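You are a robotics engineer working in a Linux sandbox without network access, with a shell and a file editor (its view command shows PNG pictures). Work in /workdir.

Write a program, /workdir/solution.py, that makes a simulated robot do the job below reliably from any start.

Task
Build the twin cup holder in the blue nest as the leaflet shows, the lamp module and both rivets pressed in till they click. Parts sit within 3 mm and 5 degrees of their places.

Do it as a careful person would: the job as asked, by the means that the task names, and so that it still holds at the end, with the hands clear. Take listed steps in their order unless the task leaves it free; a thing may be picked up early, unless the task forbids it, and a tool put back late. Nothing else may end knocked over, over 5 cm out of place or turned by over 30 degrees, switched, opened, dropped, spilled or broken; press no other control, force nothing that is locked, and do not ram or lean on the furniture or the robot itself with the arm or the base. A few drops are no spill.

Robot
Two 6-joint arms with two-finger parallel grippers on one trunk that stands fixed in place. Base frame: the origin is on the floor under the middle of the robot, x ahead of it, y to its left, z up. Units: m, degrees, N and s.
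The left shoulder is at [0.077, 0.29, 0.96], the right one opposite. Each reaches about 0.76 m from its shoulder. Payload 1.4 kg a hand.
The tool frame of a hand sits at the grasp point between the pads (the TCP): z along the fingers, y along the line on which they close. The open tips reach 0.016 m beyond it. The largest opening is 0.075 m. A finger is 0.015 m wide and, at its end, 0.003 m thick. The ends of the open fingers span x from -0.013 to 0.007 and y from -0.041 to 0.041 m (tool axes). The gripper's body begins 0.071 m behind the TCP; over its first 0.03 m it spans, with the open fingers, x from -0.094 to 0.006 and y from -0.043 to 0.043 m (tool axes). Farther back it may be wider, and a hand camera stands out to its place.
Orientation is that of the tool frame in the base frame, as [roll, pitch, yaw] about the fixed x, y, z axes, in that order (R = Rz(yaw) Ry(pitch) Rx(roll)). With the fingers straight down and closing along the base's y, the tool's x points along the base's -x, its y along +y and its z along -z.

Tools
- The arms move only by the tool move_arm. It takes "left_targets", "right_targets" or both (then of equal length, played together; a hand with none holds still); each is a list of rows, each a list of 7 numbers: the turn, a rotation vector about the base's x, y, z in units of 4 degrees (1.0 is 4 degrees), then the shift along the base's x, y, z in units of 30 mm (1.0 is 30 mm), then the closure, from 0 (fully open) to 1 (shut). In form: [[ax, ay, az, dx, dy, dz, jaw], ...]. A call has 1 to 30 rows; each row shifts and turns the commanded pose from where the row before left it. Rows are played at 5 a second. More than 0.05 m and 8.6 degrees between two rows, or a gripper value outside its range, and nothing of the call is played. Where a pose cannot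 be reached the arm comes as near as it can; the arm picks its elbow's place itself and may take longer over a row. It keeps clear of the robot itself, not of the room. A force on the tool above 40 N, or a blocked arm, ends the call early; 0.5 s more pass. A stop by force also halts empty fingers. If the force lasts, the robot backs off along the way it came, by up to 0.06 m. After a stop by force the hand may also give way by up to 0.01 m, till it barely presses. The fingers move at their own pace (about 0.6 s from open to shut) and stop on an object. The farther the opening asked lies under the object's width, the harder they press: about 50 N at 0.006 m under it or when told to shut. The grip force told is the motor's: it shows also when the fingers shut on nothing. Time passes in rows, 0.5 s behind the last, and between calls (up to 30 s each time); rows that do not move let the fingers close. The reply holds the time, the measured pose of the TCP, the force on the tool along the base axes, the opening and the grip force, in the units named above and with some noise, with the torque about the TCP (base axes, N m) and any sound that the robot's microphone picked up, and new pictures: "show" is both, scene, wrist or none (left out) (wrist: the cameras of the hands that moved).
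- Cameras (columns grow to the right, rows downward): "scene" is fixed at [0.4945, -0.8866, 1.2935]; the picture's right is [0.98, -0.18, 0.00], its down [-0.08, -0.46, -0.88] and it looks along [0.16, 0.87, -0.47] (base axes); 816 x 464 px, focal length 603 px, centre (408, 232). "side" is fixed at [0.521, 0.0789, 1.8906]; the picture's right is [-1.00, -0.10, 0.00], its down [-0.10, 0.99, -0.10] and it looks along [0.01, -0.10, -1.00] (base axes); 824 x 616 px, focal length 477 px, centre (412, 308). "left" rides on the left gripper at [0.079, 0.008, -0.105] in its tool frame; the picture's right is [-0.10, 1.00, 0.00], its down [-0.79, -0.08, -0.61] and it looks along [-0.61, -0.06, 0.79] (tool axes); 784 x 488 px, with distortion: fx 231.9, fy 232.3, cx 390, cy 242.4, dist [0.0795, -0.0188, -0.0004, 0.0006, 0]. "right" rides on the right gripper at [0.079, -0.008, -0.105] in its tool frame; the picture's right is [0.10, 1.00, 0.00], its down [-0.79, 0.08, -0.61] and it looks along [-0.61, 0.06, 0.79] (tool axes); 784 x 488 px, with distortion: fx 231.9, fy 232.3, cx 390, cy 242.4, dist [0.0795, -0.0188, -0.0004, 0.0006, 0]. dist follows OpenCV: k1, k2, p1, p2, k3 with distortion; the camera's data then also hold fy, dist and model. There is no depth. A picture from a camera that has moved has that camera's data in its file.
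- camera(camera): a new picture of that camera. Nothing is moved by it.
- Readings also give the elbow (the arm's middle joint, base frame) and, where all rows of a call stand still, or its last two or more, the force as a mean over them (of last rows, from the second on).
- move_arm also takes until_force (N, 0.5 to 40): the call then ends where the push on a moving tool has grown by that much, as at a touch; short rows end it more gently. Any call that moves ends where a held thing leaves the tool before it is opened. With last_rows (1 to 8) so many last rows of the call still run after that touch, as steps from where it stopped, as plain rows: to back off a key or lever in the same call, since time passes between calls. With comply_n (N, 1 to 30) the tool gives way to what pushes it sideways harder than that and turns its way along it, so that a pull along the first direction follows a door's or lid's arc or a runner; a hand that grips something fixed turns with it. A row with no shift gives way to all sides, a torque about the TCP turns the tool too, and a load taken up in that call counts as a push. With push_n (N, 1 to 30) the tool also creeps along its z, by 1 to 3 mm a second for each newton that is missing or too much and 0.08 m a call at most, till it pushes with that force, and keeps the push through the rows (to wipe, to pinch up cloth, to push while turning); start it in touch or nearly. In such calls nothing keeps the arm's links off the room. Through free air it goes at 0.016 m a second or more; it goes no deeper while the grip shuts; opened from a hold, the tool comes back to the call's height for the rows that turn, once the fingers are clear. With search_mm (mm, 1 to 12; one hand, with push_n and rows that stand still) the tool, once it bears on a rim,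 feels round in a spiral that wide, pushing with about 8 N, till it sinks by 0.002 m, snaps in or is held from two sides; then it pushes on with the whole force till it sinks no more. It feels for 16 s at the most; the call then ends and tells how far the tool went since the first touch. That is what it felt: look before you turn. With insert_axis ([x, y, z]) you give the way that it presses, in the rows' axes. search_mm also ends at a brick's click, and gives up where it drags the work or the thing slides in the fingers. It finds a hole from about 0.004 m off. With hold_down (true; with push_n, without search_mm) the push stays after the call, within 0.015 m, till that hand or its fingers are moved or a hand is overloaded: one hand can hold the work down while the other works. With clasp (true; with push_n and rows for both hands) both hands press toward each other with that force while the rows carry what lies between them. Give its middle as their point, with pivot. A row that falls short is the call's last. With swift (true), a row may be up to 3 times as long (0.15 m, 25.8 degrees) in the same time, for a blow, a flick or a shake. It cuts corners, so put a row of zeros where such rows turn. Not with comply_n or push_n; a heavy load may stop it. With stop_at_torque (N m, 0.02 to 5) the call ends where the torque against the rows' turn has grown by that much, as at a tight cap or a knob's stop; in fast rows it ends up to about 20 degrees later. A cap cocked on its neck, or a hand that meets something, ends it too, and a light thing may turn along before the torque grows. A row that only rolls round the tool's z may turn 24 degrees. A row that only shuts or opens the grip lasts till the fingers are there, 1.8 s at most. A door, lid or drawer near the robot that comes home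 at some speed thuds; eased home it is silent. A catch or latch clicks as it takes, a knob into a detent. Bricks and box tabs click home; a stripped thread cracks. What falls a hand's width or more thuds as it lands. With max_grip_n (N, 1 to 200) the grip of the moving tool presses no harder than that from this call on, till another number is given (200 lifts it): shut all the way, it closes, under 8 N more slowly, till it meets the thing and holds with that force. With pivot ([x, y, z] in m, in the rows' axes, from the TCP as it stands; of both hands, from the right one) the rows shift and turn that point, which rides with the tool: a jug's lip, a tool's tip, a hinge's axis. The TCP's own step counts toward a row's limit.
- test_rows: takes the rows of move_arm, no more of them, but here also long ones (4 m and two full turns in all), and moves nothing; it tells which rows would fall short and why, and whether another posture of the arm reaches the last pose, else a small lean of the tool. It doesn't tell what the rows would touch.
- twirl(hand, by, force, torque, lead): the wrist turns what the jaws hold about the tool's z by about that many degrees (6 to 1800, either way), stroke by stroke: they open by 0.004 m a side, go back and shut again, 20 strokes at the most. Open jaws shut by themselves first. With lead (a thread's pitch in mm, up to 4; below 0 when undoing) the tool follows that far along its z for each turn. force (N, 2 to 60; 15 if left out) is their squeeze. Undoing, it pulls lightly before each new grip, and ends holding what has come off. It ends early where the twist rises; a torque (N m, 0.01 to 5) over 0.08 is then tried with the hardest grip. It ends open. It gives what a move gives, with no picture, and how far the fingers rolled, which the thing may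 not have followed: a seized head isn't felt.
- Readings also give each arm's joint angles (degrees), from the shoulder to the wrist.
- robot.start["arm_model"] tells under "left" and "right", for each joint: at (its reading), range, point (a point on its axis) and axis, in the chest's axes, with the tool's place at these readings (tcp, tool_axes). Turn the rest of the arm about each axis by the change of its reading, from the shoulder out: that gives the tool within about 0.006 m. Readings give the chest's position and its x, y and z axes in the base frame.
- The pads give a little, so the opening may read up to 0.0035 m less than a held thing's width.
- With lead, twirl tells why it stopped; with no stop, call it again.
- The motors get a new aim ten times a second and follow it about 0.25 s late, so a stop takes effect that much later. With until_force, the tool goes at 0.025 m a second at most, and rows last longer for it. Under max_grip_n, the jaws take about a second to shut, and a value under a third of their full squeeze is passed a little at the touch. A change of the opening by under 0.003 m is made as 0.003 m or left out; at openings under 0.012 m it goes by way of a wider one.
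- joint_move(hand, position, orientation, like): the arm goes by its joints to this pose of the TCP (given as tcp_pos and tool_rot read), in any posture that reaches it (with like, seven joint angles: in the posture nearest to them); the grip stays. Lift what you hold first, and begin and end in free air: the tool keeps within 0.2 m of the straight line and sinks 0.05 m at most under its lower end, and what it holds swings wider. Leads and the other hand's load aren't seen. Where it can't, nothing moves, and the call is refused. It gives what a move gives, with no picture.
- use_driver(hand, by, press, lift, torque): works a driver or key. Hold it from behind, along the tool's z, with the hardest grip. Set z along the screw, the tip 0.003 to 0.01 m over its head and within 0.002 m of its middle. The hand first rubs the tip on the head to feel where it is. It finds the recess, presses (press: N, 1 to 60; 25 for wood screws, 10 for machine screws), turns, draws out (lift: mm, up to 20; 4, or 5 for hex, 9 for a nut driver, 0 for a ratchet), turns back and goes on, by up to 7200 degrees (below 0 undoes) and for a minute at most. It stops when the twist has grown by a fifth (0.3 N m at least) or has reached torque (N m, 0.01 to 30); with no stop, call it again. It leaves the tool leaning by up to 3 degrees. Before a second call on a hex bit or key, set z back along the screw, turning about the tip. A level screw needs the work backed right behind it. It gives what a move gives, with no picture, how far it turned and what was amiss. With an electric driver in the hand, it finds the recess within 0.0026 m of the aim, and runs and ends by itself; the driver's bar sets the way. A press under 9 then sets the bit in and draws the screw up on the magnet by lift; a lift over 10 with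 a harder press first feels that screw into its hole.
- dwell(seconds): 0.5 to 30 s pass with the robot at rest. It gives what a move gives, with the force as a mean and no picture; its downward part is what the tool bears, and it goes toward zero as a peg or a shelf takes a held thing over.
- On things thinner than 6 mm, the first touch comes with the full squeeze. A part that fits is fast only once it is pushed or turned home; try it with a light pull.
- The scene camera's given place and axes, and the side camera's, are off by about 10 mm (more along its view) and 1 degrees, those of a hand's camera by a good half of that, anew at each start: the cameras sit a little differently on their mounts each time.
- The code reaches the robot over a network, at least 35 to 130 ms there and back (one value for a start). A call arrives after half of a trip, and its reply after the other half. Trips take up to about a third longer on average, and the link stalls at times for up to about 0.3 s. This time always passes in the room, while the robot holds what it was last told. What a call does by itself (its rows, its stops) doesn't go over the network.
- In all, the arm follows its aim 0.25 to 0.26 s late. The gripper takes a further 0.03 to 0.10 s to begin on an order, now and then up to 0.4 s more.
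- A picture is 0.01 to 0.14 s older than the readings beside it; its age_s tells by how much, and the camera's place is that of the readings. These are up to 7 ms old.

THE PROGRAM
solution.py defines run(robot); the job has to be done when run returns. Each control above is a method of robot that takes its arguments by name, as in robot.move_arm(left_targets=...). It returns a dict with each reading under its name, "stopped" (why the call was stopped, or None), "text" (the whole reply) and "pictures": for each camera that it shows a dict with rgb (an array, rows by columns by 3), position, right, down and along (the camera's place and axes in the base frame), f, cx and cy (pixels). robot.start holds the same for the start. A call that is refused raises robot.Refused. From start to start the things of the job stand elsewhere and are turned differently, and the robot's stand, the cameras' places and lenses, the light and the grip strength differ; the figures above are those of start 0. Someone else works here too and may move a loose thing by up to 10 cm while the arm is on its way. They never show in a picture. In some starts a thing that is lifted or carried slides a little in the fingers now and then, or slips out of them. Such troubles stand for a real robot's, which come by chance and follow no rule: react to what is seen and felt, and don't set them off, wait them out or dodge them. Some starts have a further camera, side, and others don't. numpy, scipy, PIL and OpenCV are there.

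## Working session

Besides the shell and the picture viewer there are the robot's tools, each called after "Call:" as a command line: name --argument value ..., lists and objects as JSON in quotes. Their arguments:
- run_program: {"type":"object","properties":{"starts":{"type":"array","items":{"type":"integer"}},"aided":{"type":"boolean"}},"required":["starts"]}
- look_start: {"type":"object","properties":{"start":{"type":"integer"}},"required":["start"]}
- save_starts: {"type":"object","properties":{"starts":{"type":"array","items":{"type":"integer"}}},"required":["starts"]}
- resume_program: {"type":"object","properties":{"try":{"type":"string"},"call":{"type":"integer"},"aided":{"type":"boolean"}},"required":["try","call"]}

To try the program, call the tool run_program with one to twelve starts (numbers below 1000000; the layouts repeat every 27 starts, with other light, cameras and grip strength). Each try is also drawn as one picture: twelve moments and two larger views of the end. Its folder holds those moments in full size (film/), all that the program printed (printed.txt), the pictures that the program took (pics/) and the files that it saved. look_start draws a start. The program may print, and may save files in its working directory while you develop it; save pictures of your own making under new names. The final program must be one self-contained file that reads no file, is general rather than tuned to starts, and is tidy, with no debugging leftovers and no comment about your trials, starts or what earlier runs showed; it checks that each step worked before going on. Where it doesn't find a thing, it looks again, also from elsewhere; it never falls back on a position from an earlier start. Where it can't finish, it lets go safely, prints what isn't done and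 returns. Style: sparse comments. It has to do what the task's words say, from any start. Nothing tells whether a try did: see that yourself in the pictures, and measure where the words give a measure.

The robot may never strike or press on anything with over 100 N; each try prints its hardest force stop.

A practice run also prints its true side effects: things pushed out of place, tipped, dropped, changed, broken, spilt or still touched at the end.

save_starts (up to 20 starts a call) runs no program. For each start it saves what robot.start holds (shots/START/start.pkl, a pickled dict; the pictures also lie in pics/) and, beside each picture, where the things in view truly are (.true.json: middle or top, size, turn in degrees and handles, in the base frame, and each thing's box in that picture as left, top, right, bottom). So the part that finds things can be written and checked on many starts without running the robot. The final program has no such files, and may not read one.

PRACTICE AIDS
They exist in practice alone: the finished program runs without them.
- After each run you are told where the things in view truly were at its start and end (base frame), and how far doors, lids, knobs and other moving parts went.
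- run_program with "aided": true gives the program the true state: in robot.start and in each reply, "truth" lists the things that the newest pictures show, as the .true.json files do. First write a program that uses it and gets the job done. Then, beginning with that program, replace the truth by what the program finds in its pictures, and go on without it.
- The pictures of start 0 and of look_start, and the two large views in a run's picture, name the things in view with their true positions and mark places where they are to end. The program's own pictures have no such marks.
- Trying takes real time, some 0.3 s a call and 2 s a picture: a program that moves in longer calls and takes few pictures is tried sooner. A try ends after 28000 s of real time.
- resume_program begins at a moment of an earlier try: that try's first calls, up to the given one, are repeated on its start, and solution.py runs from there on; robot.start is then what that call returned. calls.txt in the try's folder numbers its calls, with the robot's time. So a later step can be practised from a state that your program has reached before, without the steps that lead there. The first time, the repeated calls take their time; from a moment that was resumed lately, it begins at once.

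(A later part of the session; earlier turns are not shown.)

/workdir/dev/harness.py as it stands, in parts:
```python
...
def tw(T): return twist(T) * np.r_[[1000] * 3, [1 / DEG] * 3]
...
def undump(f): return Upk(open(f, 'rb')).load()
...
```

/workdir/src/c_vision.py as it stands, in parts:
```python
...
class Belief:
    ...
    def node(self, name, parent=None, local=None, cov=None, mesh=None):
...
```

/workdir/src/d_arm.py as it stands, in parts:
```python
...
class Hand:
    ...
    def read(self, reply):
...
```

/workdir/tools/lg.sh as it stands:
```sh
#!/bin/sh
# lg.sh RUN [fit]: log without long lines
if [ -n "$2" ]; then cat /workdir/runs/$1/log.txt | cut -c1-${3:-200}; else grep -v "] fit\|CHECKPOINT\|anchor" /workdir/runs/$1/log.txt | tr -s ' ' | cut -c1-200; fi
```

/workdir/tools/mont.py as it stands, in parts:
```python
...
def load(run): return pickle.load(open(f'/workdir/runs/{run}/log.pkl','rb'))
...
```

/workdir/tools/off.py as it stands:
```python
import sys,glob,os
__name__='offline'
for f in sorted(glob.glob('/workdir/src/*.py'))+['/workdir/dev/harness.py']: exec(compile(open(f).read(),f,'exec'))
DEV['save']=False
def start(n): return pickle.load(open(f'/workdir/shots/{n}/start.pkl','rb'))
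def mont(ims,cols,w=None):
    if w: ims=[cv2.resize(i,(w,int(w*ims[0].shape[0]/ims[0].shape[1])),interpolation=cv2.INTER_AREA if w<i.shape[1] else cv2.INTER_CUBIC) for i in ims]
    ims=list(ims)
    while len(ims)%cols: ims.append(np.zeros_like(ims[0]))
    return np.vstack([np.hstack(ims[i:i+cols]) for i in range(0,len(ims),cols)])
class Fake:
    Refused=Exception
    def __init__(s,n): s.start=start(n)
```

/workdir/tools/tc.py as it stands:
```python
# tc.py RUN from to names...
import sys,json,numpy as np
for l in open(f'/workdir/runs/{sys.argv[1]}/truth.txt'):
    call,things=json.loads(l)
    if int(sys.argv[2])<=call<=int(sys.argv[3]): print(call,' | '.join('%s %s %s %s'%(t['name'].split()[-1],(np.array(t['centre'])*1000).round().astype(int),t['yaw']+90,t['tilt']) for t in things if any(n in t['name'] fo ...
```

View /workdir/v/m.png

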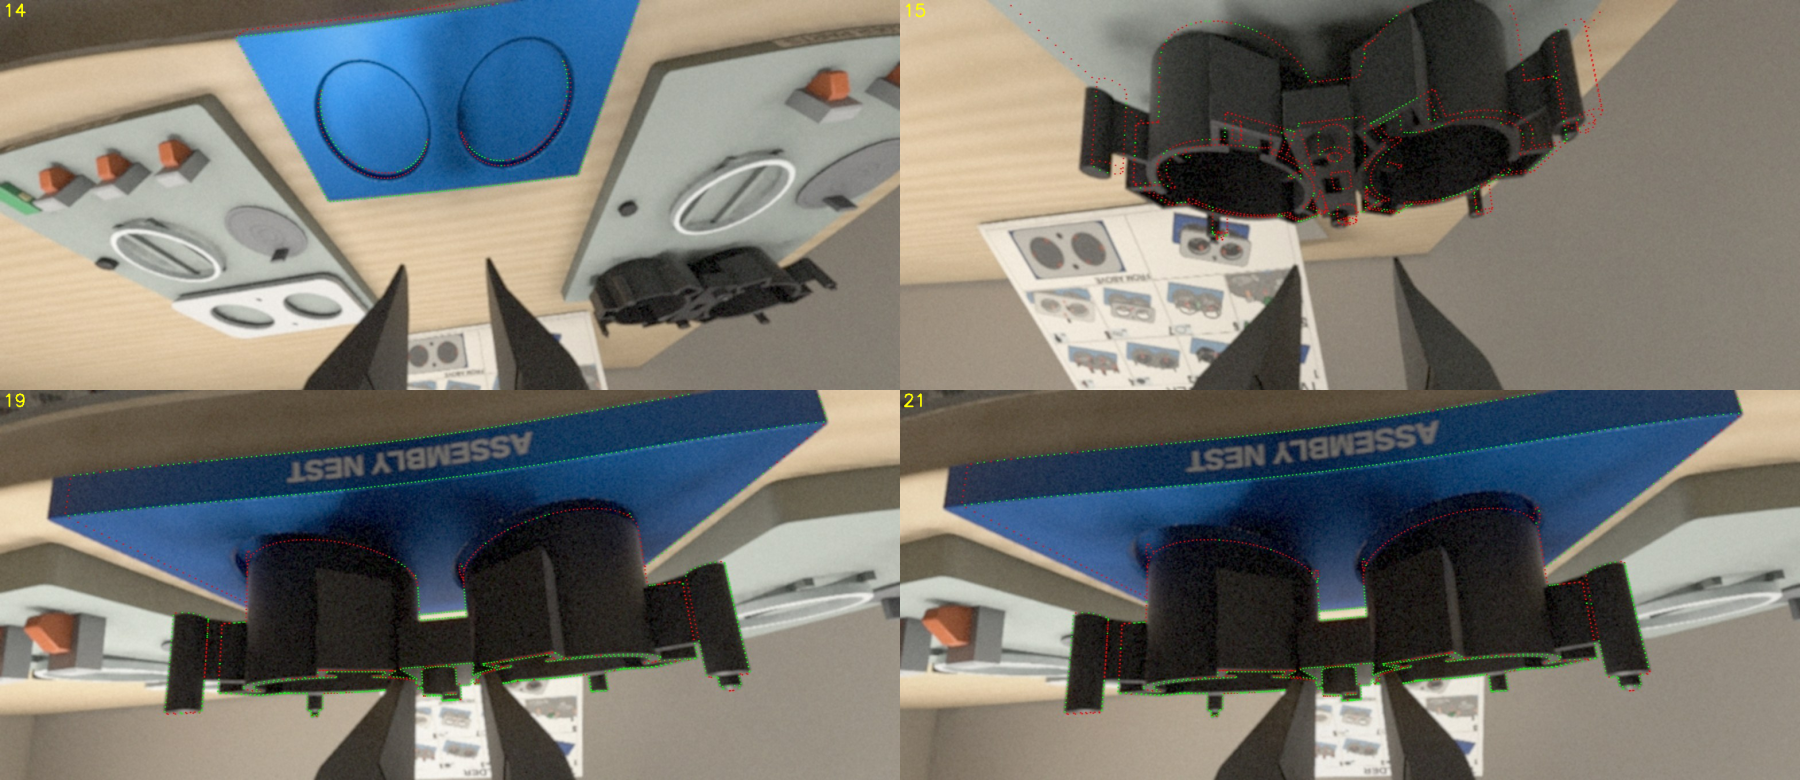

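```bash
cd /workdir; for s in 5 6 9; do echo == $s; tools/lg.sh 021_start$s | grep "INSTALL\|RESULT\|plunged\|STOP\|snap\|seen" | awk '{ if ($3=="INSTALL") printf "\n%s %s %s t%s |",$1,$4,$5,$12; else if ($3=="plunged"||$3=="seen") {gsub(/\[ ?/,"",$0); printf " %s %s %s %s;",substr($3,1,1),$4,$5,$6} else if ($3=="RESULT") {gsub(/\[ ?/,"",$0); printf " R %s %s %s (%s %s %s",$5,$6,$7,$8,$9,$10} else printf " %s %s",$3,$5}'; echo; done;  tools/lg.sh 021_start5 | tail -24 | cut -c1-250
```

```text
== 5

[18 housing left t34.0 | p 0.38 -0.33 0.21; s 0.05 -0.63 0.35; R -0.25 -0.01 -0.04 (0. 0.57 -0.07]
[34 mat left t34.0 | p 0.92 0.65 -0.87; s 0.34 -0.27 -1.14; R -0.01 0.78 -1.57 (-0.73 -0.54 0.9
[47 mat right t31.0 | p -0.1 1.91 -0.14; s 0.2 1.46 0.31; R -0.32 0.79 -0.29 (-0.1 0.44 -0.34]
[62 finger left t10.0 | p -0.1 -0.68 -1.22; s -0.06 -0.89 -1.11; R 0.05 -0.72 -0.99 (-0.83 0.46 -0.42]
[75 finger left t10.0 | p -0.11 0.5 1.22; s -0.06 0.17 1.45; R 0.3 -0.48 1.15 (1.17 -0.37 0.71]
[88 finger left t19.0 | p 0.94 -0.27 2.07; s 0.87 -0. -0.87; R 0.44 0.37 -0.95 (0.01 -0.48 -0.07]
[102 finger right t10.0 | p -0.73 0.61 0.92; s -0.34 0.58 1.16; R -0.05 -0.24 0.77 (1.14 0.72 0.11]
[116 finger right t10.0 | p 0.53 -0.32 0.79; s 0.41 -0.08 0.92; R 0.42 0.49 0.82 (-0.64 -0.34 -0.09]
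[129 finger right t16.0 | p 0.61 0.29 1.91; s -0.38 0.06 -0.76; R -0.38 -0.11 -0.63 (0.05 0.23 -0.13]
[142 lamp right t10.0 | p 2.6 1.35 9.89; s 0.89 0.65 8.48; p 3.82 3.06 10.54; s 0.12 0.58 8.49; p 0.72 1.02 7.05; s 0.93 0.53 8.88; p -0.33 0.48 8.28; s 0.19 0.54 7.52; TEXT snap'] R 0.22 -0.06 -0.43 (-0.03 -0.63 -0.01]
[179 ring left t10.0 | p -0.82 0.05 1.22; s -0.74 0.12 1.37; R -0.43 0.15 0.77 (0.1 0.4 -0.15]
[194 ring right t10.0 | p 0.28 0.6 1.31; s 0.46 0.66 1.86; R 0.17 0.92 0.74 (0.09 0.39 -0.26]
[211 plate right t25.0 | p 0.87 -0.09 0.73; s 0.02 0.6 0.37; R 0.01 0.53 0.39 (-0.04 -0.05 -0.18]
[226 rivet left t25.0 | p 1.41 0.36 1.1; s 1.43 0.24 0.73; TEXT snap'] R 0.96 0.15 -0.8 (-0.1 -0.24 0.29]
[244 rivet right t10.0 | p 1.39 0.56 1.44; s 1.86 0.64 1.45; TEXT snap'] R 1.91 0.96 -1.66 (0.45 -0.27 -0.07]
== 6

[18 housing left t31.0 | p 0.12 0.05 0.77; s 0.27 0.25 0.6; R -0.06 0.93 0.81 (-0.15 0.15 -0.3
[35 mat left t34.0 | p 0.08 -0.24 -0.83; s 0.22 -0.02 -1.24; R 0. 0.82 -1.43 (-0.58 -0.35 0.79]
[47 mat right t31.0 | p 0.13 1.09 -0.54; s 0.38 0.63 -0.8; R 0.04 -0.19 -1.03 (0.2 0.05 -0.6
[60 finger left t10.0 | p 0.03 -0.22 -0.83; s 0.1 -0.23 -0.84; R 0.32 -0.1 -0.6 (-0.53 0.18 0.09]
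[73 finger left t10.0 | p 0.83 0.55 0.55; s 0.59 0.11 0.61; R 0.72 -0.51 0.36 (0.43 -0.21 0.34]
[87 finger left t16.0 | p 0.86 -0.21 2.05; s 0.82 -0.16 0.02; R 0.15 -0.16 -0.33 (0.13 -0.88 -0.17]
[102 finger right t10.0 | p -0.58 0.42 -0.15; s -0.14 -0.08 -0.09; R -0. 0.01 0.24 (0.05 0.13 -0.33]
[115 finger right t10.0 | p -0.83 0.2 0.58; s 0.22 -0.22 0.94; R 0.37 0.52 0.63 (-0.63 -0.2 -0.02]
[131 finger right t19.0 | p 0.01 0.28 1.05; s 0.78 0.21 1.15; R -0.2 0.08 0.32 (-0.03 -1.02 0.15]
[144 lamp right t13.0 | p 0.52 0.87 5.05; s 0.12 0.29 5.01; TEXT snap'] R 0.08 0.08 -0.29 (-0.34 -0.15 0.32]
[164 ring left t10.0 | p -0. -0.39 0.41; s -0.39 -0.26 0.45; R -1.13 1.55 0.13 (0.03 0.18 0.3
[177 ring right t10.0 | p -0.78 0.18 0.21; s -0.85 -0.12 0.55; R -0.19 0.09 0.31 (-0.07 0.12 -0.26]
[189 plate right t28.0 | p 0.44 0.56 2.44; s 0.15 0.8 2.26; R -0.78 -0.54 -0.11 (0.09 -0.42 0.04]
[204 rivet left t19.0 | p 2.35 0.14 5.62; s 1.05 -0.28 3.04; TEXT snap'] R 1.27 -0.27 -1.19 (0.16 -0.92 -0.56]
[228 rivet right t10.0 | p 0.03 1.22 12.98; s -0.1 -0.52 7.02; TEXT snap'] R 0.83 0.28 -1.28 (-0.31 -0.55 0.14]
== 9

[21 housing left t34.0 | p 1.03 -0.83 6.62; s -1.16 0.39 0.16; R -0.66 0.73 -0.05 (0.03 0.42 -0.02]
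[38 mat left t34.0 | p -0.38 -0.67 -0.29; s -0.35 0.17 -0.48; R -0.38 0.13 -0.48 (0.26 -0.42 -0.1
[50 mat right t34.0 | p -0.51 0.66 -0.79; s 0.25 0.34 -0.64; R 0.14 -0.06 -0.74 (0.17 -0.15 0.12]
[62 finger left t10.0 | p -0.44 -0.78 0.63; s 0.01 -0.55 0.96; R 0.39 0.05 0.62 (-0.66 0.17 -0.36]
[74 finger left t10.0 | p 0.28 0.65 -0.33; s 0.11 0.18 0.36; R -0.04 -0.34 0.24 (0.46 -0.28 0.81]
[89 finger left t22.0 | p 1.38 -0.47 0.59; s 0.91 -0.41 0.35; R 0.17 -0.19 -0.07 (0.21 -0.96 -0.15]
[101 finger right t10.0 | p 0.06 0.44 0.56; s -0.19 0.29 0.69; R 0.15 -0.3 0.48 (0.96 0.16 0.2
[115 finger right t10.0 | p 0.46 -0.45 0.53; s 0.46 -0.31 0.93; R 0.51 0.23 0.74 (-0.81 -0.18 -0.1
[128 finger right t10.0 | p 1.08 0.35 1.4; s 0.9 0.32 1.6; R -0.18 0.14 1.01 (0.25 -1.39 -0.2
[142 lamp right t10.0 | p 0.15 -0.65 7.41; s 0.37 -0.19 7.49; TEXT snap'] R 0.34 -0.34 0.22 (0.4 -0.39 0.06]
[160 ring left t10.0 | p -1.03 0.33 0.54; s -0.73 0.27 0.73; R -0.33 1.69 0.55 (0.09 0. 0.18]
[175 ring right t10.0 | p 0.36 0.4 0.79; s 0.51 0.52 0.74; R -0.68 1.8 0.63 (-0.06 0.09 -0.17]
[187 plate right t37.0 | p 0.31 -0.1 1.35; s 0.15 -0.19 1.54; R -0.5 -0.54 0.43 (-0.04 -0.1 -0.2
[204 rivet left t25.0 | p 0.36 -0.1 1.8; s 0.98 -0.23 1.09; TEXT snap'] R 1.08 -0.78 -0.25 (-0.15 -0.54 -0.13]
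[223 rivet right t10.0 | p 0.61 0.19 0.41; s 0.82 0.09 0.51; TEXT snap'] R 0.61 -0.35 -0.91 (-0.13 -0.1 0.12]
[254 626s] place miss 1.93 [ 1.54 0.78 23.59 0.02 -0.38 -0.07] [ 0.2 0.72 0.26 -0.3 0.39 0.35] grip [ 0.01 0.08 0.83 -0.1 -0.7 0.03]
[255 629s] place miss 0.91 [-0. -0.84 22.51 -0.01 0.24 -0.01] [ 0.25 0.72 0.25 -0.32 0.44 0.4 ] grip [-0.07 0.09 0.94 -0.11 -0.65 0.03]
[256 631s] plunged [ 1.39 0.56 1.44 0.27 -0.17 -0.05]
[257 632s] seen [ 1.86 0.64 1.45 0.25 0.06 -0.11]
[258 634s] press 6 [-4.5 -5.6 4.6] [ 0.11 1.61 1.06 0.55 0.42 -0.13] [ 1.18 0.38 -1.32 0.16 0.06 -0.02]
[259 635s] press 10 [1.8 1.8 8.7] [ 0.16 2.77 1.73 0.75 0.72 -0.09] [ 1.57 0.52 -1.94 0.26 0.06 -0.01]
[260 636s] press 14 [-1.2 0.2 14.1] [ 0.15 3.89 2.35 0.84 0.91 -0.13] [ 1.14 0.27 -3.11 0.16 0.16 -0.03]
[261 637s] TEXT ['heard: snap']
[261 637s] press 18 [-0.9 -0.4 16. ] [ 0.1 5.09 2.64 1.38 1.07 -0.07] [ 0.98 0.35 -5.01 0.16 0.07 0.08]
[263 640s] pressed [ 2.05 0.91 -1.51 0.43 -0.23 -0.1 ]
[265 644s] RESULT rivet [ 1.91 0.96 -1.66 0.45 -0.27 -0.07]
[266 647s] TEXT ['left hand out of reach, approached as far as the arm can: row 9 (row 9: the arm would meet the other arm; short by 0.005 m and 1.0 degrees)']
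[269 650s] TEXT ['left hand out of reach, approached as far as the arm can: row 1 (row 1: the arm would meet the other arm; short by 0.006 m and 0.0 degrees)']
[272 655s] tips [-15.56 21.75 -57.81 -1.67 3.57 2. ]
[272 655s] tips [ -9.18 -23.38 -53.03 1.91 3.89 -2.58]
[273 657s] push [446.78 -17.8 740. 0. 0. -1.16] [3.5, 3.5] [array([ -0.73, 18.95, 0.56, -21.01, -0.08, -0.86]), array([ -1.22, 19.07, 0.17, -20.21, -0.98, -1.32])] [819.39 811.87] [array([-3.7, 2.5, 1
[274 659s] push [456.83 -15.92 740. 0. 0. -1.1 ] [np.float64(3.986486440140301), np.float64(4.374464779429054)] [array([ -1.14, 17.71, -0.33, -21.46, 0.84, -0.96]), array([ -2.09, 17.8 , -0.56, -22.48
[275 661s] push [465.91 -14.87 740. 0. 0. -0.94] [np.float64(4.542245732668326), np.float64(5.2966008117630485)] [array([ -1.31, 17.61, -0.55, -21.65, 1.1 , -0.69]), array([ -2.14, 17.49, -0.84, -23.0
[276 663s] push [477.3 -13.95 740. 0. 0. -0.29] [np.float64(5.006451477689897), np.float64(6.05607415938013)] [array([ -1.22, 17.46, -0.68, -21.5 , 1.39, -0.7 ]), array([ -1.93, 17.25, -1.3 , -22.52, 
[277 665s] push [490.72 -13.39 740. 0. 0. 0.64] [np.float64(5.391972005113596), np.float64(6.673613295080232)] [array([ -1.27, 17.01, -0.89, -20.89, 1.36, -0.67]), array([ -1.99, 16.57, -1.44, -22.16,
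[278 667s] push [507.15 -13.38 740. 0. 0. 2.27] [np.float64(5.688572451625353), np.float64(7.070272347950326)] [array([ -1.4 , 16.92, -1.32, -19.92, 1.19, -0.48]), array([ -2.01, 16.2 , -1.94, -20.85,
[279 669s] push [529.35 -11.54 740. 0. 0. 3.49] [np.float64(5.639528808049803), np.float64(7.147581756508282)] [array([ -1.13, 16.78, -0.9 , -19.42, 1.06, 0.05]), array([ -1.76, 16.06, -1.69, -20.23, 
[280 670s] push [565.3 -4.57 740. 0. 0. 6.16] [np.float64(4.898790628460082), np.float64(6.293894888818897)] [array([ -0.31, 15.25, -0.76, -16.16, 0.26, -0.44]), array([ -1.06, 14.99, -1.28, -15.84, -
[281 672s] push [595.93 -2.3 740. 0. 0. 6.08] [np.float64(3.881884636589783), np.float64(5.112443478805306)] [array([ -0.05, 15.69, -0.66, -14.31, -1.12, 0.04]), array([ -1.31, 16.06, -1.15, -13.84, -
```

```bash
cd /workdir; for s in 5 6 9; do echo == $s; tools/lg.sh 021_start$s | grep "place miss" | sed 's/.*grip//' | awk '{printf "%s;", $0}' | cut -c1-1500; echo; done; python3 tools/tc.py 021_start4 50 54 mat;  python3 tools/tc.py 021_start7 30 37 housing; tools/lg.sh 021_start7 fit | tail -8;  tools/lg.sh 021_start4 fit | tail -12
```

```text
== 5
 [-0.07 0.04 0.35 0.05 0.11 -0.07]; [-0.07 0.04 0.34 0.06 0.11 -0.08]; [-1.19 -0.05 1.89 0.27 -0.87 0.23]; [-1.21 -0.06 1.9 0.3 -0.91 0.22]; [-1.16 0.01 2.05 0.39 -0.58 -0.19]; [-1.17 0.02 2.08 0.36 -0.6 -0.18]; [-1.18 0.03 2.09 0.34 -0.62 -0.18]; [ 0.11 -0.28 0.7 0.37 -1.26 0.14]; [-0.3 0.03 -0.13 0.31 -2.02 -0.06]; [-0.14 0.05 0.07 -0.14 -1.08 0.11]; [-0.09 0.04 0.06 -0.18 -1.28 0.13]; [ 0.21 0.05 0.45 -0.06 -1.77 -0.25]; [ 0.25 0.08 0.45 0.04 -1.88 -0.33]; [-0.16 -0.26 -0.17 0.4 -1.29 -0.05]; [-0.05 -0.12 0.35 0.1 0.14 0.04]; [-0.21 0.29 -0.35 0.02 -0.34 0.06]; [-0.22 0.32 -0.3 0.03 -0.32 0.03]; [-0.26 0.34 -0.25 0.05 -0.36 0.01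]; [-0.26 0.37 -0.21 0.1 -0.36 -0.04]; [-0.31 0.38 -0.16 0.1 -0.42 -0.06]; [-0.23 0.4 -0.13 0.13 0.02 -0.04]; [-0.33 0.43 0.1 0.13 0.03 -0.1 ]; [ 0.35 0.54 0.11 1.33 -0.13 -0.16]; [ 0.34 0.54 0.19 1.38 -0.12 -0.15]; [ 0.33 0.54 0.24 1.41 -0.12 -0.15]; [ 1.08 0.24 -0.24 0.8 -0.05 0.07]; [ 1.09 0.26 -0.24 0.83 -0.01 0.07]; [ 1.09 0.28 -0.27 0.85 0.02 0.08]; [ 1.09 0.29 -0.28 0.85 0.03 0.09]; [ 1.08 0.3 -0.27 0.87 0.05 0.1 ]; [-1.4 -0.06 0.58 -0.14 -0.01 -0.1 ]; [-1.4 -0.06 0.59 -0.14 -0.01 -0.1 ]; [-1.4 -0.06 0.59 -0.14 -0.02 -0.1 ]; [-1.39 -0.06 0.59 -0.14 -0.02 -0.1 ]; [-0.61 -0. 0.18 0.04 -0.39 -0.03]; [ 0.17 0.07 0.59 -0.09 -0.67 0.02]; [ 0.1 0.08 0.71 -0.09 -0.65 0.02]; [ 0.01 0.08 0.83 -0.1 -0.7 0.03]; [-0.07 0.09 0.94 -0.11 -0.65 0.03];

== 6
 [ 0.24 -0.09 0.49 0.21 0.09 -0.06]; [ 0.23 -0.08 0.48 0.21 0.09 -0.06]; [ 0.23 -0.08 0.48 0.21 0.09 -0.06]; [ 0.22 -0.08 0.49 0.21 0.08 -0.06]; [-1.01 0.04 1.96 0.42 -0.53 0.47]; [-1.33 0.17 1.56 -0.66 -1.04 0.41]; [-1.34 0.17 1.58 -0.66 -1.06 0.41]; [-0.47 -0.03 0.23 0.16 -0.59 0.18]; [-0.21 0.15 -0.16 -0.13 -1.4 0.09]; [-0.16 0.13 -0.22 -0.16 -1.46 0.12]; [-0.29 -0.06 -0.22 0.36 -0.77 0.02]; [-0.19 -0.05 -0.18 0.4 -1.05 0.03]; [-0.14 -0.04 -0.17 0.43 -1.18 0.03]; [-0.07 0.07 0.08 -0.4 0.18 -0.19]; [-0.4 -0.06 -0.18 0.23 -1.57 0.02]; [-0.37 -0.05 -0.23 0.27 -1.59 0.02]; [-0.33 -0.05 -0.28 0.28 -1.6 0.01]; [-0.3 -0.05 -0.34 0.29 -1.61 0.03]; [-0.17 -0.04 -0.37 0.22 -1.18 -0.14]; [-0.01 -0.04 -0.36 0.2 -1.53 -0.15]; [ 0.28 0.33 -0.02 0.01 -0.71 0.11]; [ 0.24 0.35 0.01 0.01 -0.74 0.09]; [ 0.06 0.37 0.06 0.69 0.29 -0.14]; [ 0.06 0.37 0.1 0.7 0.31 -0.15]; [-0.16 0.22 0.14 0.97 -0.53 -0.21]; [ 0.03 -0.04 -0.17 0.09 -0.07 0.28]; [ 0.03 -0.04 -0.17 0.1 -0.07 0.28]; [ 0.03 -0.04 -0.17 0.09 -0.07 0.28]; [ 0.03 -0.04 -0.17 0.09 -0.08 0.28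]; [-0.63 0.18 0.49 -0.2 -0.59 0.07]; [-0.75 0.16 0.67 -0.24 -0.53 0.08]; [-0.86 0.14 0.84 -0.26 -0.48 0.08]; [-0.94 0.13 0.96 -0.28 -0.44 0.08]; [-0.99 0.12 1.04 -0.3 -0.4 0.09]; [-0.48 -0.23 -0.1 0.42 0.56 -0.08]; [-0.54 -0.2 -0.04 0.53 0.67 -0.11];

== 9
 [-0.26 0.04 -0.09 -0.03 0.02 0.08]; [-0.26 0.04 -0.09 -0.03 0.02 0.08]; [-0.27 0.04 -0.09 -0.03 0.01 0.08]; [-0.48 -0.05 0.37 -0.36 -0.36 -0.07]; [-0.12 -0.13 1.04 -0.17 0.07 -0.18]; [-0.05 0.23 0.07 -0.56 -0.47 -0.07]; [-0.16 0.02 -0.37 -0.19 -1.45 0.04]; [-0.12 0.01 -0.43 -0.2 -1.49 0.05]; [ 0.24 -0. -0.48 -0.13 -1.45 0.14]; [-0.02 0.08 0.27 0.1 -1.16 -0.08]; [-0. 0.1 0.24 0.2 -1.23 -0.04]; [-0.04 -0.12 -0.16 0.07 -1.15 -0. ]; [ 0.01 0. 0.26 -0.02 -1.22 -0.06]; [ 0.07 0. 0.29 -0.04 -1.65 -0.06]; [ 0.11 -0. 0.3 -0.04 -1.78 -0.08]; [-0.1 0.15 -0.36 -0.06 -0.18 0.18]; [-0.29 0.37 -0.05 0.7 -0.39 -0.17]; [-0.3 0.38 -0.02 0.7 -0.37 -0.18]; [-0.29 0.39 -0.01 0.7 -0.36 -0.21]; [-0.08 0.12 -0. 0.63 -0.24 -0.07]; [-1.73 -0.06 0.23 -0.05 -0.77 0. ]; [-1.73 -0.06 0.23 -0.05 -0.78 0. ]; [-1.73 -0.06 0.23 -0.05 -0.78 0. ]; [-0.72 0.04 -0.06 -0.08 -0.2 0.03]; [-0.36 -0.01 0.31 -0.02 -1.54 0.01];

50 mat [446  48 764] 0.0 0 | mat [ 508 -226  774] -4.0 0
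51 mat [446  48 764] 0.0 0 | mat [ 508 -226  774] -4.0 0
52 mat [446  48 764] 0.0 0 | mat [ 508 -226  774] -4.0 0
53 mat [446  48 764] 0.0 0 | mat [ 478 -228  774] -3.0 0
54 mat [446  48 764] 0.0 0 | mat [ 478 -228  774] -3.0 0
30 housing [678 294 798] -2.0 0
31 housing [678 294 798] -2.0 0
32 housing [678 294 798] -2.0 0
33 housing [678 294 798] -2.0 0
34 housing [678 294 798] -2.0 0
35 housing [678 294 798] -2.0 0
36 housing [678 294 798] -2.0 0
37 housing [662 319 798] -1.0 0
[34 74s] nest at [457.4    6.21 740.     0.     0.     0.46]
[34 74s] CHECKPOINT drawn
[34 74s] INSTALL housing left 5.375099682206206 (0, 0, 38, 0, 37) 43.0 0.0 0.0
[36 76s] anchor left [ 0.3   0.9   0.21 -0.51  0.62  0.37] [-0.24 -1.21  0.21 -0.51  0.57 -0.38] [-0.24 -0.55  0.21  0.13  0.58 -0.37] [ 1.59 -4.32  1.84  0.55  0.24 -0.15]
[37 81s] fit 29 0.4s tray:19/0.05/1.0 housing:1203/0.09/1.0
[37 81s] fit 30 0.3s tray:13/0.08/0.7 housing:1222/0.20/0.7
[37 81s] LOST housing
[37 81s] CHECKPOINT lost
[48 110s] fit 34 0.4s nest:328/0.56/0.8 housing:808/0.73/1.0
[48 110s] seen [ 0.82 -0.61 -0.53 -0.    0.18 -0.08]
[50 114s] fit 35 0.4s nest:100/0.22/1.9 mat:70/0.93/1.8 housing:1206/0.65/1.9
[50 114s] RESULT mat [ 0.61 -0.13 -0.54 -0.28 -0.48  0.25]
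[50 114s] CHECKPOINT 1mat
[50 114s] INSTALL mat right 4.25 (22.5, 0, 9, 0, 14) 34.0 0.0 0.0
[52 119s] anchor right [ 0.27  0.65  0.45 -0.67  0.51  0.59] [-0.18  0.54 -0.35  0.52 -0.38 -0.24] [-0.17  0.53 -0.35  0.51 -0.38 -0.22] [-0.59 -0.17 -0.82  0.49 -0.6   0.01]
[53 123s] fit 36 0.3s tray:186/0.94/3.3 mat:228/0.07/2.7 ring:337/0.67/2.7 rivet:21/0.72/2.9 plate:471/0.67/3.3
[54 125s] fit 37 0.3s tray:197/0.78/0.4 mat:249/0.12/0.4 ring:324/0.63/0.4 rivet:7/0.86/0.5 finger:23/1.00/0.5 plate:433/0.66/0.4
[54 125s] fetch miss [ 0.26 -0.38 -0.16] [ 0.3   0.8   0.57 -0.6   0.64  0.5 ]
[54 125s] LOST mat
[54 125s] CHECKPOINT lost
```

View /workdir/runs/021_start3/film.png

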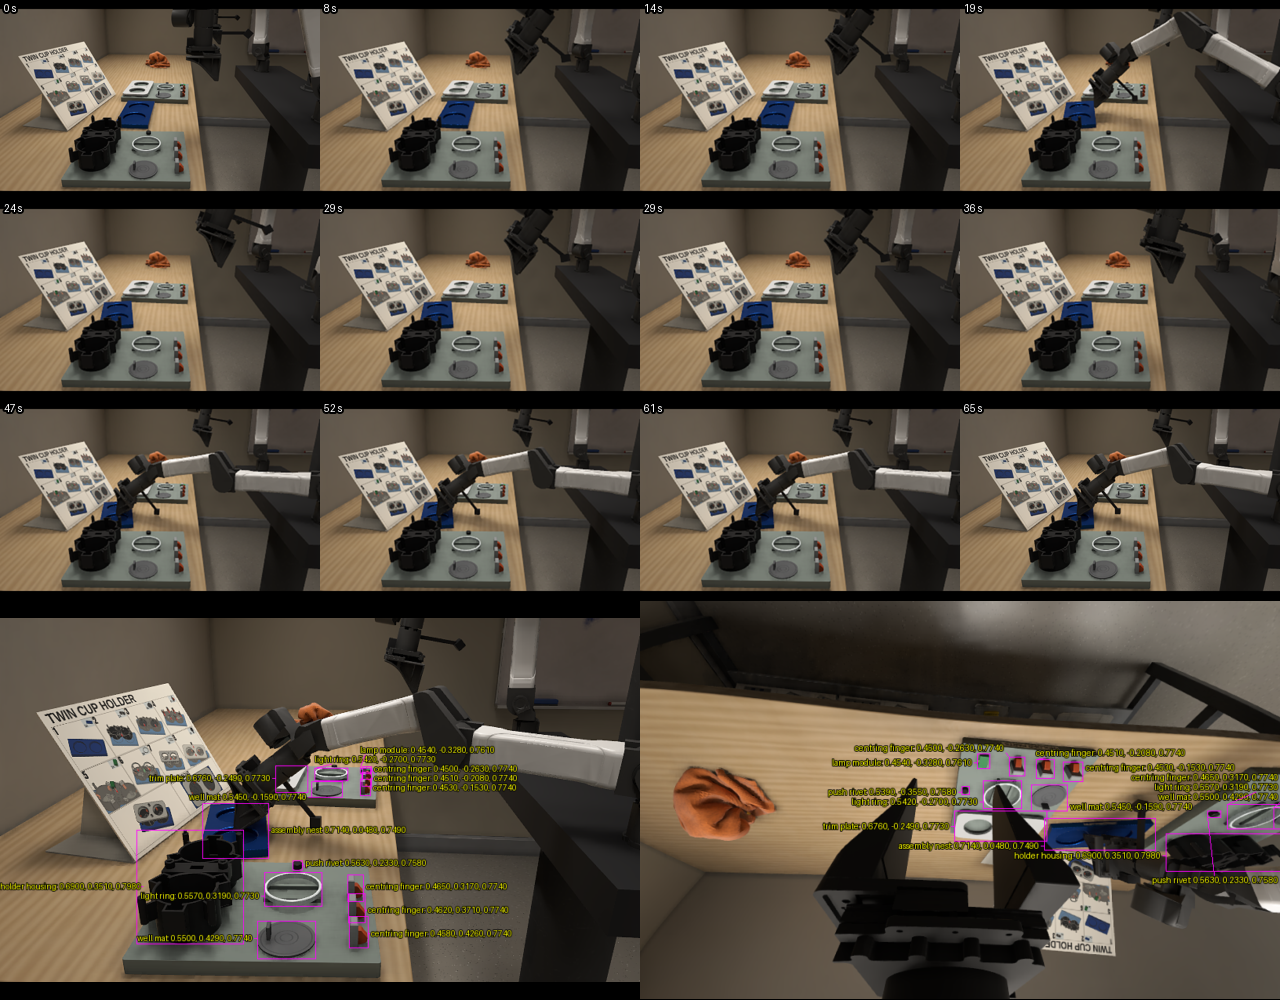

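```bash
cd /workdir; for s in 6 9; do tools/lg.sh 021_start$s fit 400 | grep "push\|tips\|TEXT.*reach" | sed 's/np.float64//g; s/array//g' | tr -s ' ' | cut -c1-330; done; python3 - <<'E'
import glob,json,numpy as np
for d in sorted(glob.glob('/workdir/shots/*'),key=lambda d:int(d.split('/')[-1])):
    T={}
    for x in glob.glob(d+'/**/*.true.json',recursive=True):
        for t in json.load(open(x))['things']: T[t['name']]=t
    print(d.split('/')[-1],*['%d,%d,%d'%(T[n]['centre'][0]*1000,T[n]['centre'][1]*1000,T[n]['yaw']+90) for n in('assembly nest','holder housing','trim plate') if n in T],[n for n in T if n.split()[-1] not in('nest','housing','plate','mat','ring','finger','rivet','module')],end=' | ')
E
```

```text
[249 584s] TEXT ['left hand out of reach, approached as far as the arm can: row 9 (row 9: the arm would meet the other arm; short by 0.011 m and 1.0 degrees)']
[255 594s] TEXT ['right hand out of reach, approached as far as the arm can: row 1 (row 1: the arm would meet the other arm; short by 0.004 m and 0.0 degrees)']
[255 594s] tips [-17.49 8.64 -12.29 -0.34 1.09 0.67]
[255 594s] tips [-16.98 -1.56 -12.31 -0.15 0.24 -0.14]
[256 596s] TEXT ['left hand out of reach, approached as far as the arm can: row 4 (row 4: the arm would meet the other arm; short by 0.005 m and 0.0 degrees)']
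[256 596s] push [440.73 11.27 740. 0. 0. -0.01] [3.5, 3.5] [([ 4.03, 10.54, 1.21, -10.28, 3.21, 3.69]), ([ 1.05, 7.07, 0.67, -7.45, 1.25, 1.03])] [782.34 770.96] [([-1.7, 2.5, 3.3]), ([-4.4, -2.5, 4.3])]
[257 597s] push [468.13 7.81 740. 0. 0. 1.04] [(3.3719247696159056), (2.990847059907721)] [([ 2.74, 9.58, 1.09, -12.94, 2.64, 2.33]), ([ 0.38, 6.41, 0.37, -8.02, 1.72, 0.92])] [787.24 776.89] [([-6. , 3.1, 2.4]), ([-6.3, -1.7, 3.5])]
[258 599s] push [494.95 4.69 740. 0. 0. 0.21] [(3.179203701756832), (2.625754862264612)] [([ 2.47, 8.58, 1.26, -11.62, 2.48, 2.34]), ([-0.08, 6.45, 0.6 , -8.12, 1.34, 0.51])] [785.72 778.33] [([-7.9, 2.8, 2.8]), ([-8.3, -2.7, 4.9])]
[259 601s] push [517.15 0.79 740. 0. 0. -1.4 ] [(3.20515142616316), (2.5450918063634056)] [([ 1.87, 8.38, 1.65, -12.39, 2.6 , 1.95]), ([-0.33, 6.13, 0.43, -8. , 1.87, 0.59])] [785.52 775.18] [([-12.4, 3.8, 4. ]), ([-5.5, -1.1, 1.7])]
[260 603s] push [537.28 -1.59 740. 0. 0. -2.59] [(3.419581813257593), (2.52896945167552)] [([ 1.44, 8.17, 1.8 , -13.26, 1.62, 1.23]), ([-0.32, 6.12, 0.12, -7.73, 1.96, 0.96])] [784.47 774.78] [([-12.3, 3.7, 6.1]), ([-10.1, -3.5, 4.5])]
[261 605s] push [557.75 -4.75 740. 0. 0. -4.29] [(3.6372963640145164), (2.46625349239931)] [([ 1.42, 7.94, 1.77, -13.15, 1.95, 1.49]), ([-0.31, 5.97, 0.4 , -8.03, 1.61, 0.88])] [784.37 775.27] [([-12.8, 3.5, 6.5]), ([-5.7, -0.9, 4.6])]
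[262 607s] push [582.31 -4.74 740. 0. 0. -8.54] [(3.605704225686945), (2.2301068475308994)] [([ 1.63, 7.04, 2.43, -12.68, 1.88, 1.11]), ([-0.35, 5.42, 0.19, -6.18, 1.31, 1.36])] [782.86 774.18] [([-12.9, 4.1, 6.5]), ([-13.6, -5.6, 5.2])]
[263 608s] push [588.57 -6.8 740. 0. 0. -9.64] [(3.6946839350474154), (2.0851885758901108)] [([ 1.43, 7.22, 2.58, -13.81, 1.51, 0.97]), ([-0.23, 5.61, 0.57, -7. , 1.65, 1.2 ])] [783.79 774.94] [([-15.7, 6.2, 5.9]), ([-7.3, -2.8, 4.1])]
[265 612s] TEXT ['left hand out of reach, approached as far as the arm can: row 8 (row 8: the arm would meet the other arm; short by 0.004 m and 0.0 degrees)']
[246 587s] TEXT ['left hand out of reach, approached as far as the arm can: row 5 (row 5: the arm would meet the other arm; short by 0.006 m and 1.0 degrees)']
[249 592s] tips [-0.53 4.83 -3.9 0.29 1. 0.61]
[249 592s] tips [ 0.53 -6.57 -13.75 -0.34 1.7 -1.45]
[250 593s] push [428.88 -55.69 740. 0. 0. 1.53] [3.5, 3.5] [([ 0.39, 6.3 , 0.07, -6.08, 1.45, 0.88]), ([-0.28, 9.08, -0.37, -8.95, 0.37, 0.12])] [764.27 772.85] [([-4.2, 3.1, 1.2]), ([-3.4, -0.6, 1.6])]
[251 595s] push [448.57 -55.21 740. 0. 0. 4.98] [(3.8620623283367967), (3.389597509630699)] [([-0.33, 5.61, -0.35, -9.42, 3.32, 0.18]), ([ -0.76, 8.12, -1.07, -10.44, 0.15, -0.58])] [762.84 776.84] [([-5.5, -0.3, 1.4]), ([-7.8, -1.1, 4.8])]
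[252 597s] push [467.05 -57.12 740. 0. 0. 7.27] [(4.254428292545634), (3.3977509597960927)] [([-0.42, 5.29, -0.6 , -8.53, 4.42, 1.14]), ([ -0.94, 8.06, -1.37, -10.19, -0. , -0.67])] [761.27 776.53] [([-6.7, 2.5, 1.6]), ([-8.6, 1.6, 7.5])]
[253 599s] push [487.26 -60.05 740. 0. 0. 9.93] [(4.596638071212482), (3.2745198233738173)] [([-0.84, 4.63, -0.21, -8.15, 4.35, 1.09]), ([-0.72, 7.64, -1.38, -9.22, 0.32, -0.55])] [759.69 776.85] [([-7.8, 3.8, -0.1]), ([-8. , 0.1, 2.9])]
[254 601s] push [508.5 -60.58 740. 0. 0. 12.6 ] [(4.920630065902428), (3.053354864524584)] [([-0.82, 4.62, -0.52, -7.77, 4.75, 1.07]), ([-0.78, 7.2 , -1.27, -8.34, 0.42, -0.61])] [758.83 777.15] [([-8.5, 3.1, 1.5]), ([-8.7, -1.4, 2.8])]
[255 603s] push [531.56 -63.24 740. 0. 0. 17. ] [(5.319963417841923), (2.579846081392797)] [([-1.31, 4.41, -0.08, -8.22, 4.88, 0.68]), ([-0.58, 6.78, -1.04, -7.07, -0.01, -0.71])] [758.91 778.47] [([-10.1, 2.5, 2.1]), ([-5.5, -0.1, 1.9])]
[256 605s] push [553.07 -61.74 740. 0. 0. 17.58] [(5.763105374982383), (2.2170466746931083)] [([-1.51, 4.73, -0.73, -7.89, 4.74, 0.63]), ([-0.8 , 6.77, -1.24, -6.5 , -0.3 , -0.73])] [758.87 778.07] [([-10.9, 2.8, 1.8]), ([-7.8, 0.1, 2.8])]
[257 606s] push [571.96 -58.7 740. 0. 0. 16.64] [(6.484195627114924), (2.0)] [([ -2.02, 4.76, -0.35, -10.11, 4.56, -0.28]), ([-0.26, 6.49, -1.06, -6.07, 0.83, 0.36])] [758.01 776.84] [([-11.4, 2.4, 3.2]), ([-6.6, -2.5, 2.9])]
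[258 608s] push [587.94 -59.17 740. 0. 0. 13.71] [(7.5776483566075274), (2.0)] [([ -2.58, 4.93, -0.06, -12.84, 5.22, -0.39]), ([ 0.3 , 6.18, -0.7 , -5.57, 0.81, 0.71])] [757.53 776.78] [([-17.6, 3. , 5.4]), ([-5.2, -2.5, 1.9])]
[259 610s] push [590.26 -56.8 740. 0. 0. 11.43] [(8.349376858542701), (2.0)] [([ -3.04, 5. , 0.52, -10.2 , 7.57, -0.84]), ([ 0.39, 6.09, -0.61, -5.61, -0.15, 0.56])] [756.79 776.8 ] [([-13.3, -0.9, 6.3]), ([-4.6, -3.7, 3. ])]
0 648,32,-4 686,341,-1 688,-251,-2 [] | 1 598,-3,18 629,295,-3 617,-311,0 [] | 2 681,2,-16 689,289,0 691,-325,-6 [] | 3 639,32,1 690,351,4 676,-249,-2 [] | 4 616,5,-8 640,299,2 636,-322,-4 [] | 5 597,-4,5 641,278,-1 628,-288,-1 [] | 6 597,-3,-12 634,311,0 627,-325,-7 [] | 7 666,-4,5 678,294,-2 676,-323,-6 [] | 8 640,90,0 681,369,2 681,-203,6 [] | 9 590,-60,0 640,234,5 655,-335,0 [] | 10 640,40,0 677,324,-6 683,-238,-1 [] | 11 534,-16,-9 576,273,-8 597,-303,1 [] | 12 692,96,8 685,409,4 690,-215,-5 [] | 13 668,-13,-1 686,298,8 667,-295,-2 [] | 14 603,-21,-3 629,279,-8 613,-310,1 [] | 15 563,-6,-4 575,288,-2 593,-288,2 [] | 16 647,-14,8 675,269,-4 707,-298,-1 [] | 17 590,-10,0 636,266,-1 637,-301,-4 [] | 18 613,-13,11 630,284,3 639,-298,4 [] | 19 590,-60,0 626,217,-2 644,-338,-1 [] | 20 590,-60,0 640,217,1 648,-337,3 [] | 21 625,0,-6 634,310,-1 636,-305,-4 [] | 22 641,90,3 685,375,-3 677,-225,-6 [] | 23 655,82,-1 678,388,2 685,-201,2 [] | 24 644,92,-3 692,374,-1 684,-211,-4 [] | 25 640,29,1 677,334,1 679,-247,3 [] | 26 640,140,0 685,420,-1 686,-142,-2 [] | 27 648,32,-4 686,341,-1 688,-251,-2 [] | 28 598,-3,18 629,295,-3 617,-311,0 [] | 29 681,2,-16 689,289,0 691,-325,-6 [] | 
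```

```bash
cd /workdir; cat > tools/shares.py <<'E'
import sys,re,glob,numpy as np,collections
S=collections.defaultdict(list)
for f in glob.glob(f'/workdir/runs/{sys.argv[1]}/log.txt'):
    kind=None;stage=None;k=0
    for l in open(f):
        w=l.split()
        if w[2]=='INSTALL': kind=w[3];stage='fetch';k=0
        elif w[2]=='gap' and kind: stage='place';k=0
        elif w[2]=='fit' and kind: last=[(m[0],int(m[1]),float(m[2])) for m in re.findall(r'(\w+):(\d+)/([\d.]+)/',l)]
        elif w[2] in('fetch','place','seen','RESULT') and kind:
            for n,c,s in last:
                if n==kind or n in('housing','nest','tray'): S[kind,w[2],n].append((c,s))
for k in sorted(S):
    a=np.array(S[k]);print(*k,len(a),'n',np.percentile(a[:,0],[0,50]).round(),'share',np.percentile(a[:,1],[0,10,50]).round(2))
E
python3 tools/shares.py '021_start[569]' | grep -v "tray\| nest "; cat > /tmp/a.py <<'E'
exec(open('/workdir/tools/off.py').read())
for run in('021_start5','021_start6','021_start9'):
    R=[]
    for f in sorted(glob.glob(f'/workdir/runs/{run}/fit/*.pkl'))[12:]:
        b,view,wanted,a,k=undump(f)
        t=view.node.parent
        if 'prior' in k or len(a)>1:
            R.append(tw(t.local))
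    R=np.array(R);R=R[np.abs(R).max(1)>0]
    print(run,len(R),np.percentile(np.abs(R),[50,90],axis=0))
    c=undump(sorted(glob.glob(f'/workdir/runs/{run}/ck/*'))[-1])
    for h in c.hands: print(h.name,np.array([tw(e.local)[5] for e in h.errors]))
E
python3 /tmp/a.py
```

```text
finger RESULT finger 59 n [ 4. 65.] share [0.61 0.69 0.8 ]
finger RESULT housing 18 n [764. 972.] share [0.74 0.77 0.81]
finger fetch finger 35 n [44. 86.] share [0.52 0.57 0.74]
finger place finger 111 n [11. 71.] share [0.41 0.56 0.74]
finger place housing 31 n [754. 932.] share [0.75 0.77 0.81]
finger seen finger 54 n [30. 52.] share [0.39 0.52 0.73]
finger seen housing 18 n [ 718. 1035.] share [0.69 0.73 0.78]
housing RESULT housing 3 n [1274. 1285.] share [0.72 0.72 0.73]
housing fetch housing 9 n [1261. 1320.] share [0.73 0.74 0.76]
housing place housing 9 n [1070. 1143.] share [0.67 0.67 0.68]
housing seen housing 3 n [ 970. 1115.] share [0.65 0.65 0.66]
lamp RESULT housing 3 n [1058. 1062.] share [0.71 0.71 0.71]
lamp RESULT lamp 3 n [63. 72.] share [0.89 0.89 0.89]
lamp fetch lamp 3 n [66. 69.] share [0.94 0.94 0.95]
lamp place housing 10 n [1072. 1094.] share [0.68 0.69 0.69]
lamp place lamp 10 n [58. 72.] share [0.34 0.37 0.46]
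lamp seen housing 6 n [1142. 1148.] share [0.67 0.68 0.68]
lamp seen lamp 6 n [54. 69.] share [0.52 0.54 0.59]
mat RESULT housing 6 n [1030. 1144.] share [0.58 0.62 0.72]
mat RESULT mat 7 n [ 4. 58.] share [0.67 0.74 0.83]
mat fetch mat 7 n [232. 243.] share [0.8  0.8  0.82]
mat place housing 10 n [1067. 1156.] share [0.71 0.71 0.72]
mat place mat 16 n [ 13. 156.] share [0.69 0.71 0.75]
mat seen housing 6 n [534. 783.] share [0.63 0.64 0.74]
plate RESULT housing 3 n [233. 253.] share [0.23 0.24 0.28]
plate RESULT plate 3 n [749. 756.] share [0.91 0.91 0.92]
plate fetch plate 6 n [769. 818.] share [0.44 0.54 0.64]
plate place housing 11 n [327. 511.] share [0.25 0.27 0.3 ]
plate place plate 11 n [721. 818.] share [0.86 0.87 0.88]
plate seen housing 3 n [293. 359.] share [0.25 0.25 0.27]
plate seen plate 3 n [741. 820.] share [0.88 0.88 0.89]
ring RESULT housing 6 n [518. 749.] share [0.67 0.68 0.71]
ring RESULT ring 9 n [ 83. 301.] share [0.88 0.89 0.9 ]
ring fetch ring 9 n [345. 362.] share [0.68 0.7  0.72]
ring place housing 15 n [587. 921.] share [0.67 0.68 0.71]
ring place ring 22 n [ 53. 298.] share [0.73 0.78 0.81]
ring seen housing 6 n [493. 728.] share [0.63 0.63 0.66]
ring seen ring 9 n [ 31. 301.] share [0.51 0.69 0.79]
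rivet RESULT housing 6 n [ 73. 126.] share [0.23 0.28 0.4 ]
rivet RESULT rivet 9 n [28. 34.] share [0.74 0.76 0.87]
rivet fetch rivet 7 n [49. 49.] share [0.62 0.64 0.76]
rivet place housing 14 n [102. 152.] share [0.24 0.31 0.4 ]
rivet place rivet 21 n [18. 52.] share [0.48 0.6  0.67]
rivet seen housing 6 n [124. 198.] share [0.27 0.28 0.4 ]
rivet seen rivet 9 n [16. 34.] share [0.47 0.48 0.59]
021_start5 109 [[0.55 0.48 0.93 0.14 0.17 0.11]
 [1.27 1.66 1.63 0.28 0.33 0.22]]
left [ 1.21  0.09 -0.23  0.58  0.37  3.39]
right [-1.19  0.42 -0.02  3.41  1.4  -1.08]
021_start6 98 [[0.55 0.42 0.72 0.19 0.1  0.12]
 [1.2  2.03 1.27 0.32 0.31 0.44]]
left [ 0.53 -0.15  0.23 -0.09  1.57  2.75]
right [-1.2  -0.05  0.26  1.1  -0.78  2.14]
021_start9 93 [[0.55 0.53 0.79 0.1  0.17 0.17]
 [1.22 1.75 4.06 0.33 0.36 0.39]]
left [-1.29  0.02  0.5   1.98  1.32 -0.23]
right [ 1.72 -0.41  0.42 -2.18  1.12  1.69]
```

```bash
cd /workdir; df -h . | tail -1; du -sh runs; ls runs/021_start8/pics | head -12 | tr '\n' ' '; cat runs/021_start8/pics/$(ls runs/021_start8/pics | grep json | sed -n 12p); echo; head -12 runs/021_start8/calls.txt; grep "] fit" runs/021_start8/log.txt | cut -c1-20 | uniq -w 4 | tr '\n' ' '; ls runs/021_start8/pics | grep png | tr '\n' ' '
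```

```text
/dev/vda        252G  3.0G   79G   4% /
1.3G	runs
000_left.json 000_left.png 000_right.json 000_right.png 000_scene.json 000_scene.png 000_side.json 000_side.png 002_left.json 002_left.png 003_right.json 003_right.png {"position": [0.5457, 0.3757, 0.9031], "right": [0.0248, 0.9994, 0.0272], "down": [0.1531, -0.0307, 0.9877], "along": [0.9879, -0.0204, -0.1539], "f": 231.9, "cx": 390.0, "cy": 242.4, "fy": 232.3, "dist": [0.0795, -0.0188, -0.0004, 0.0006, 0], "model": "radial", "age_s": 0.034}
1 2.4 s move_arm
2 3.3 s move_arm
3 5.0 s move_arm
4 7.7 s move_arm
5 8.6 s move_arm
6 10.6 s move_arm
7 14.0 s move_arm
8 14.8 s joint_move
9 19.3 s move_arm
10 22.2 s move_arm
11 23.9 s move_arm
12 25.1 s move_arm
[2 3s] fit 1 0.1s ja [3 5s] fit 3 0.1s ja [5 9s] fit 5 0.0s ja [6 11s] fit 8 0.0s j [9 19s] fit 11 0.2s  [10 22s] fit 13 0.1s [19 39s] fit 14 0.1s [22 46s] fit 15 0.3s [23 49s] fit 17 0.2s [26 59s] fit 18 0.3s [27 62s] fit 19 0.4s [28 64s] fit 20 0.3s [29 67s] fit 21 0.2s [32 73s] fit 22 0.4s [33 77s] fit 23 0.3s [34 80s] fit 24 0.3s [35 83s] fit 25 0.3s [38 89s] fit 26 0.4s [39 93s] fit 27 0.4s [40 96s] fit 28 0.4s [43 103s] fit 29 0.4 [44 107s] fit 30 0.4 [45 109s] fit 31 0.4 [48 116s] fit 32 0.4 [50 122s] fit 33 0.3 000_left.png 000_right.png 000_scene.png 000_side.png 002_left.png 003_right.png 006_left.png 007_right.png 011_left.png 013_left.png 024_left.png 028_left.png 030_left.png 034_left.png 036_left.png 037_left.png 039_left.png 043_left.png 044_left.png 045_left.png 047_left.png 051_left.png 052_left.png 053_left.png 058_left.png 059_left.png 060_left.png 065_left.png 067_left.png 
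```

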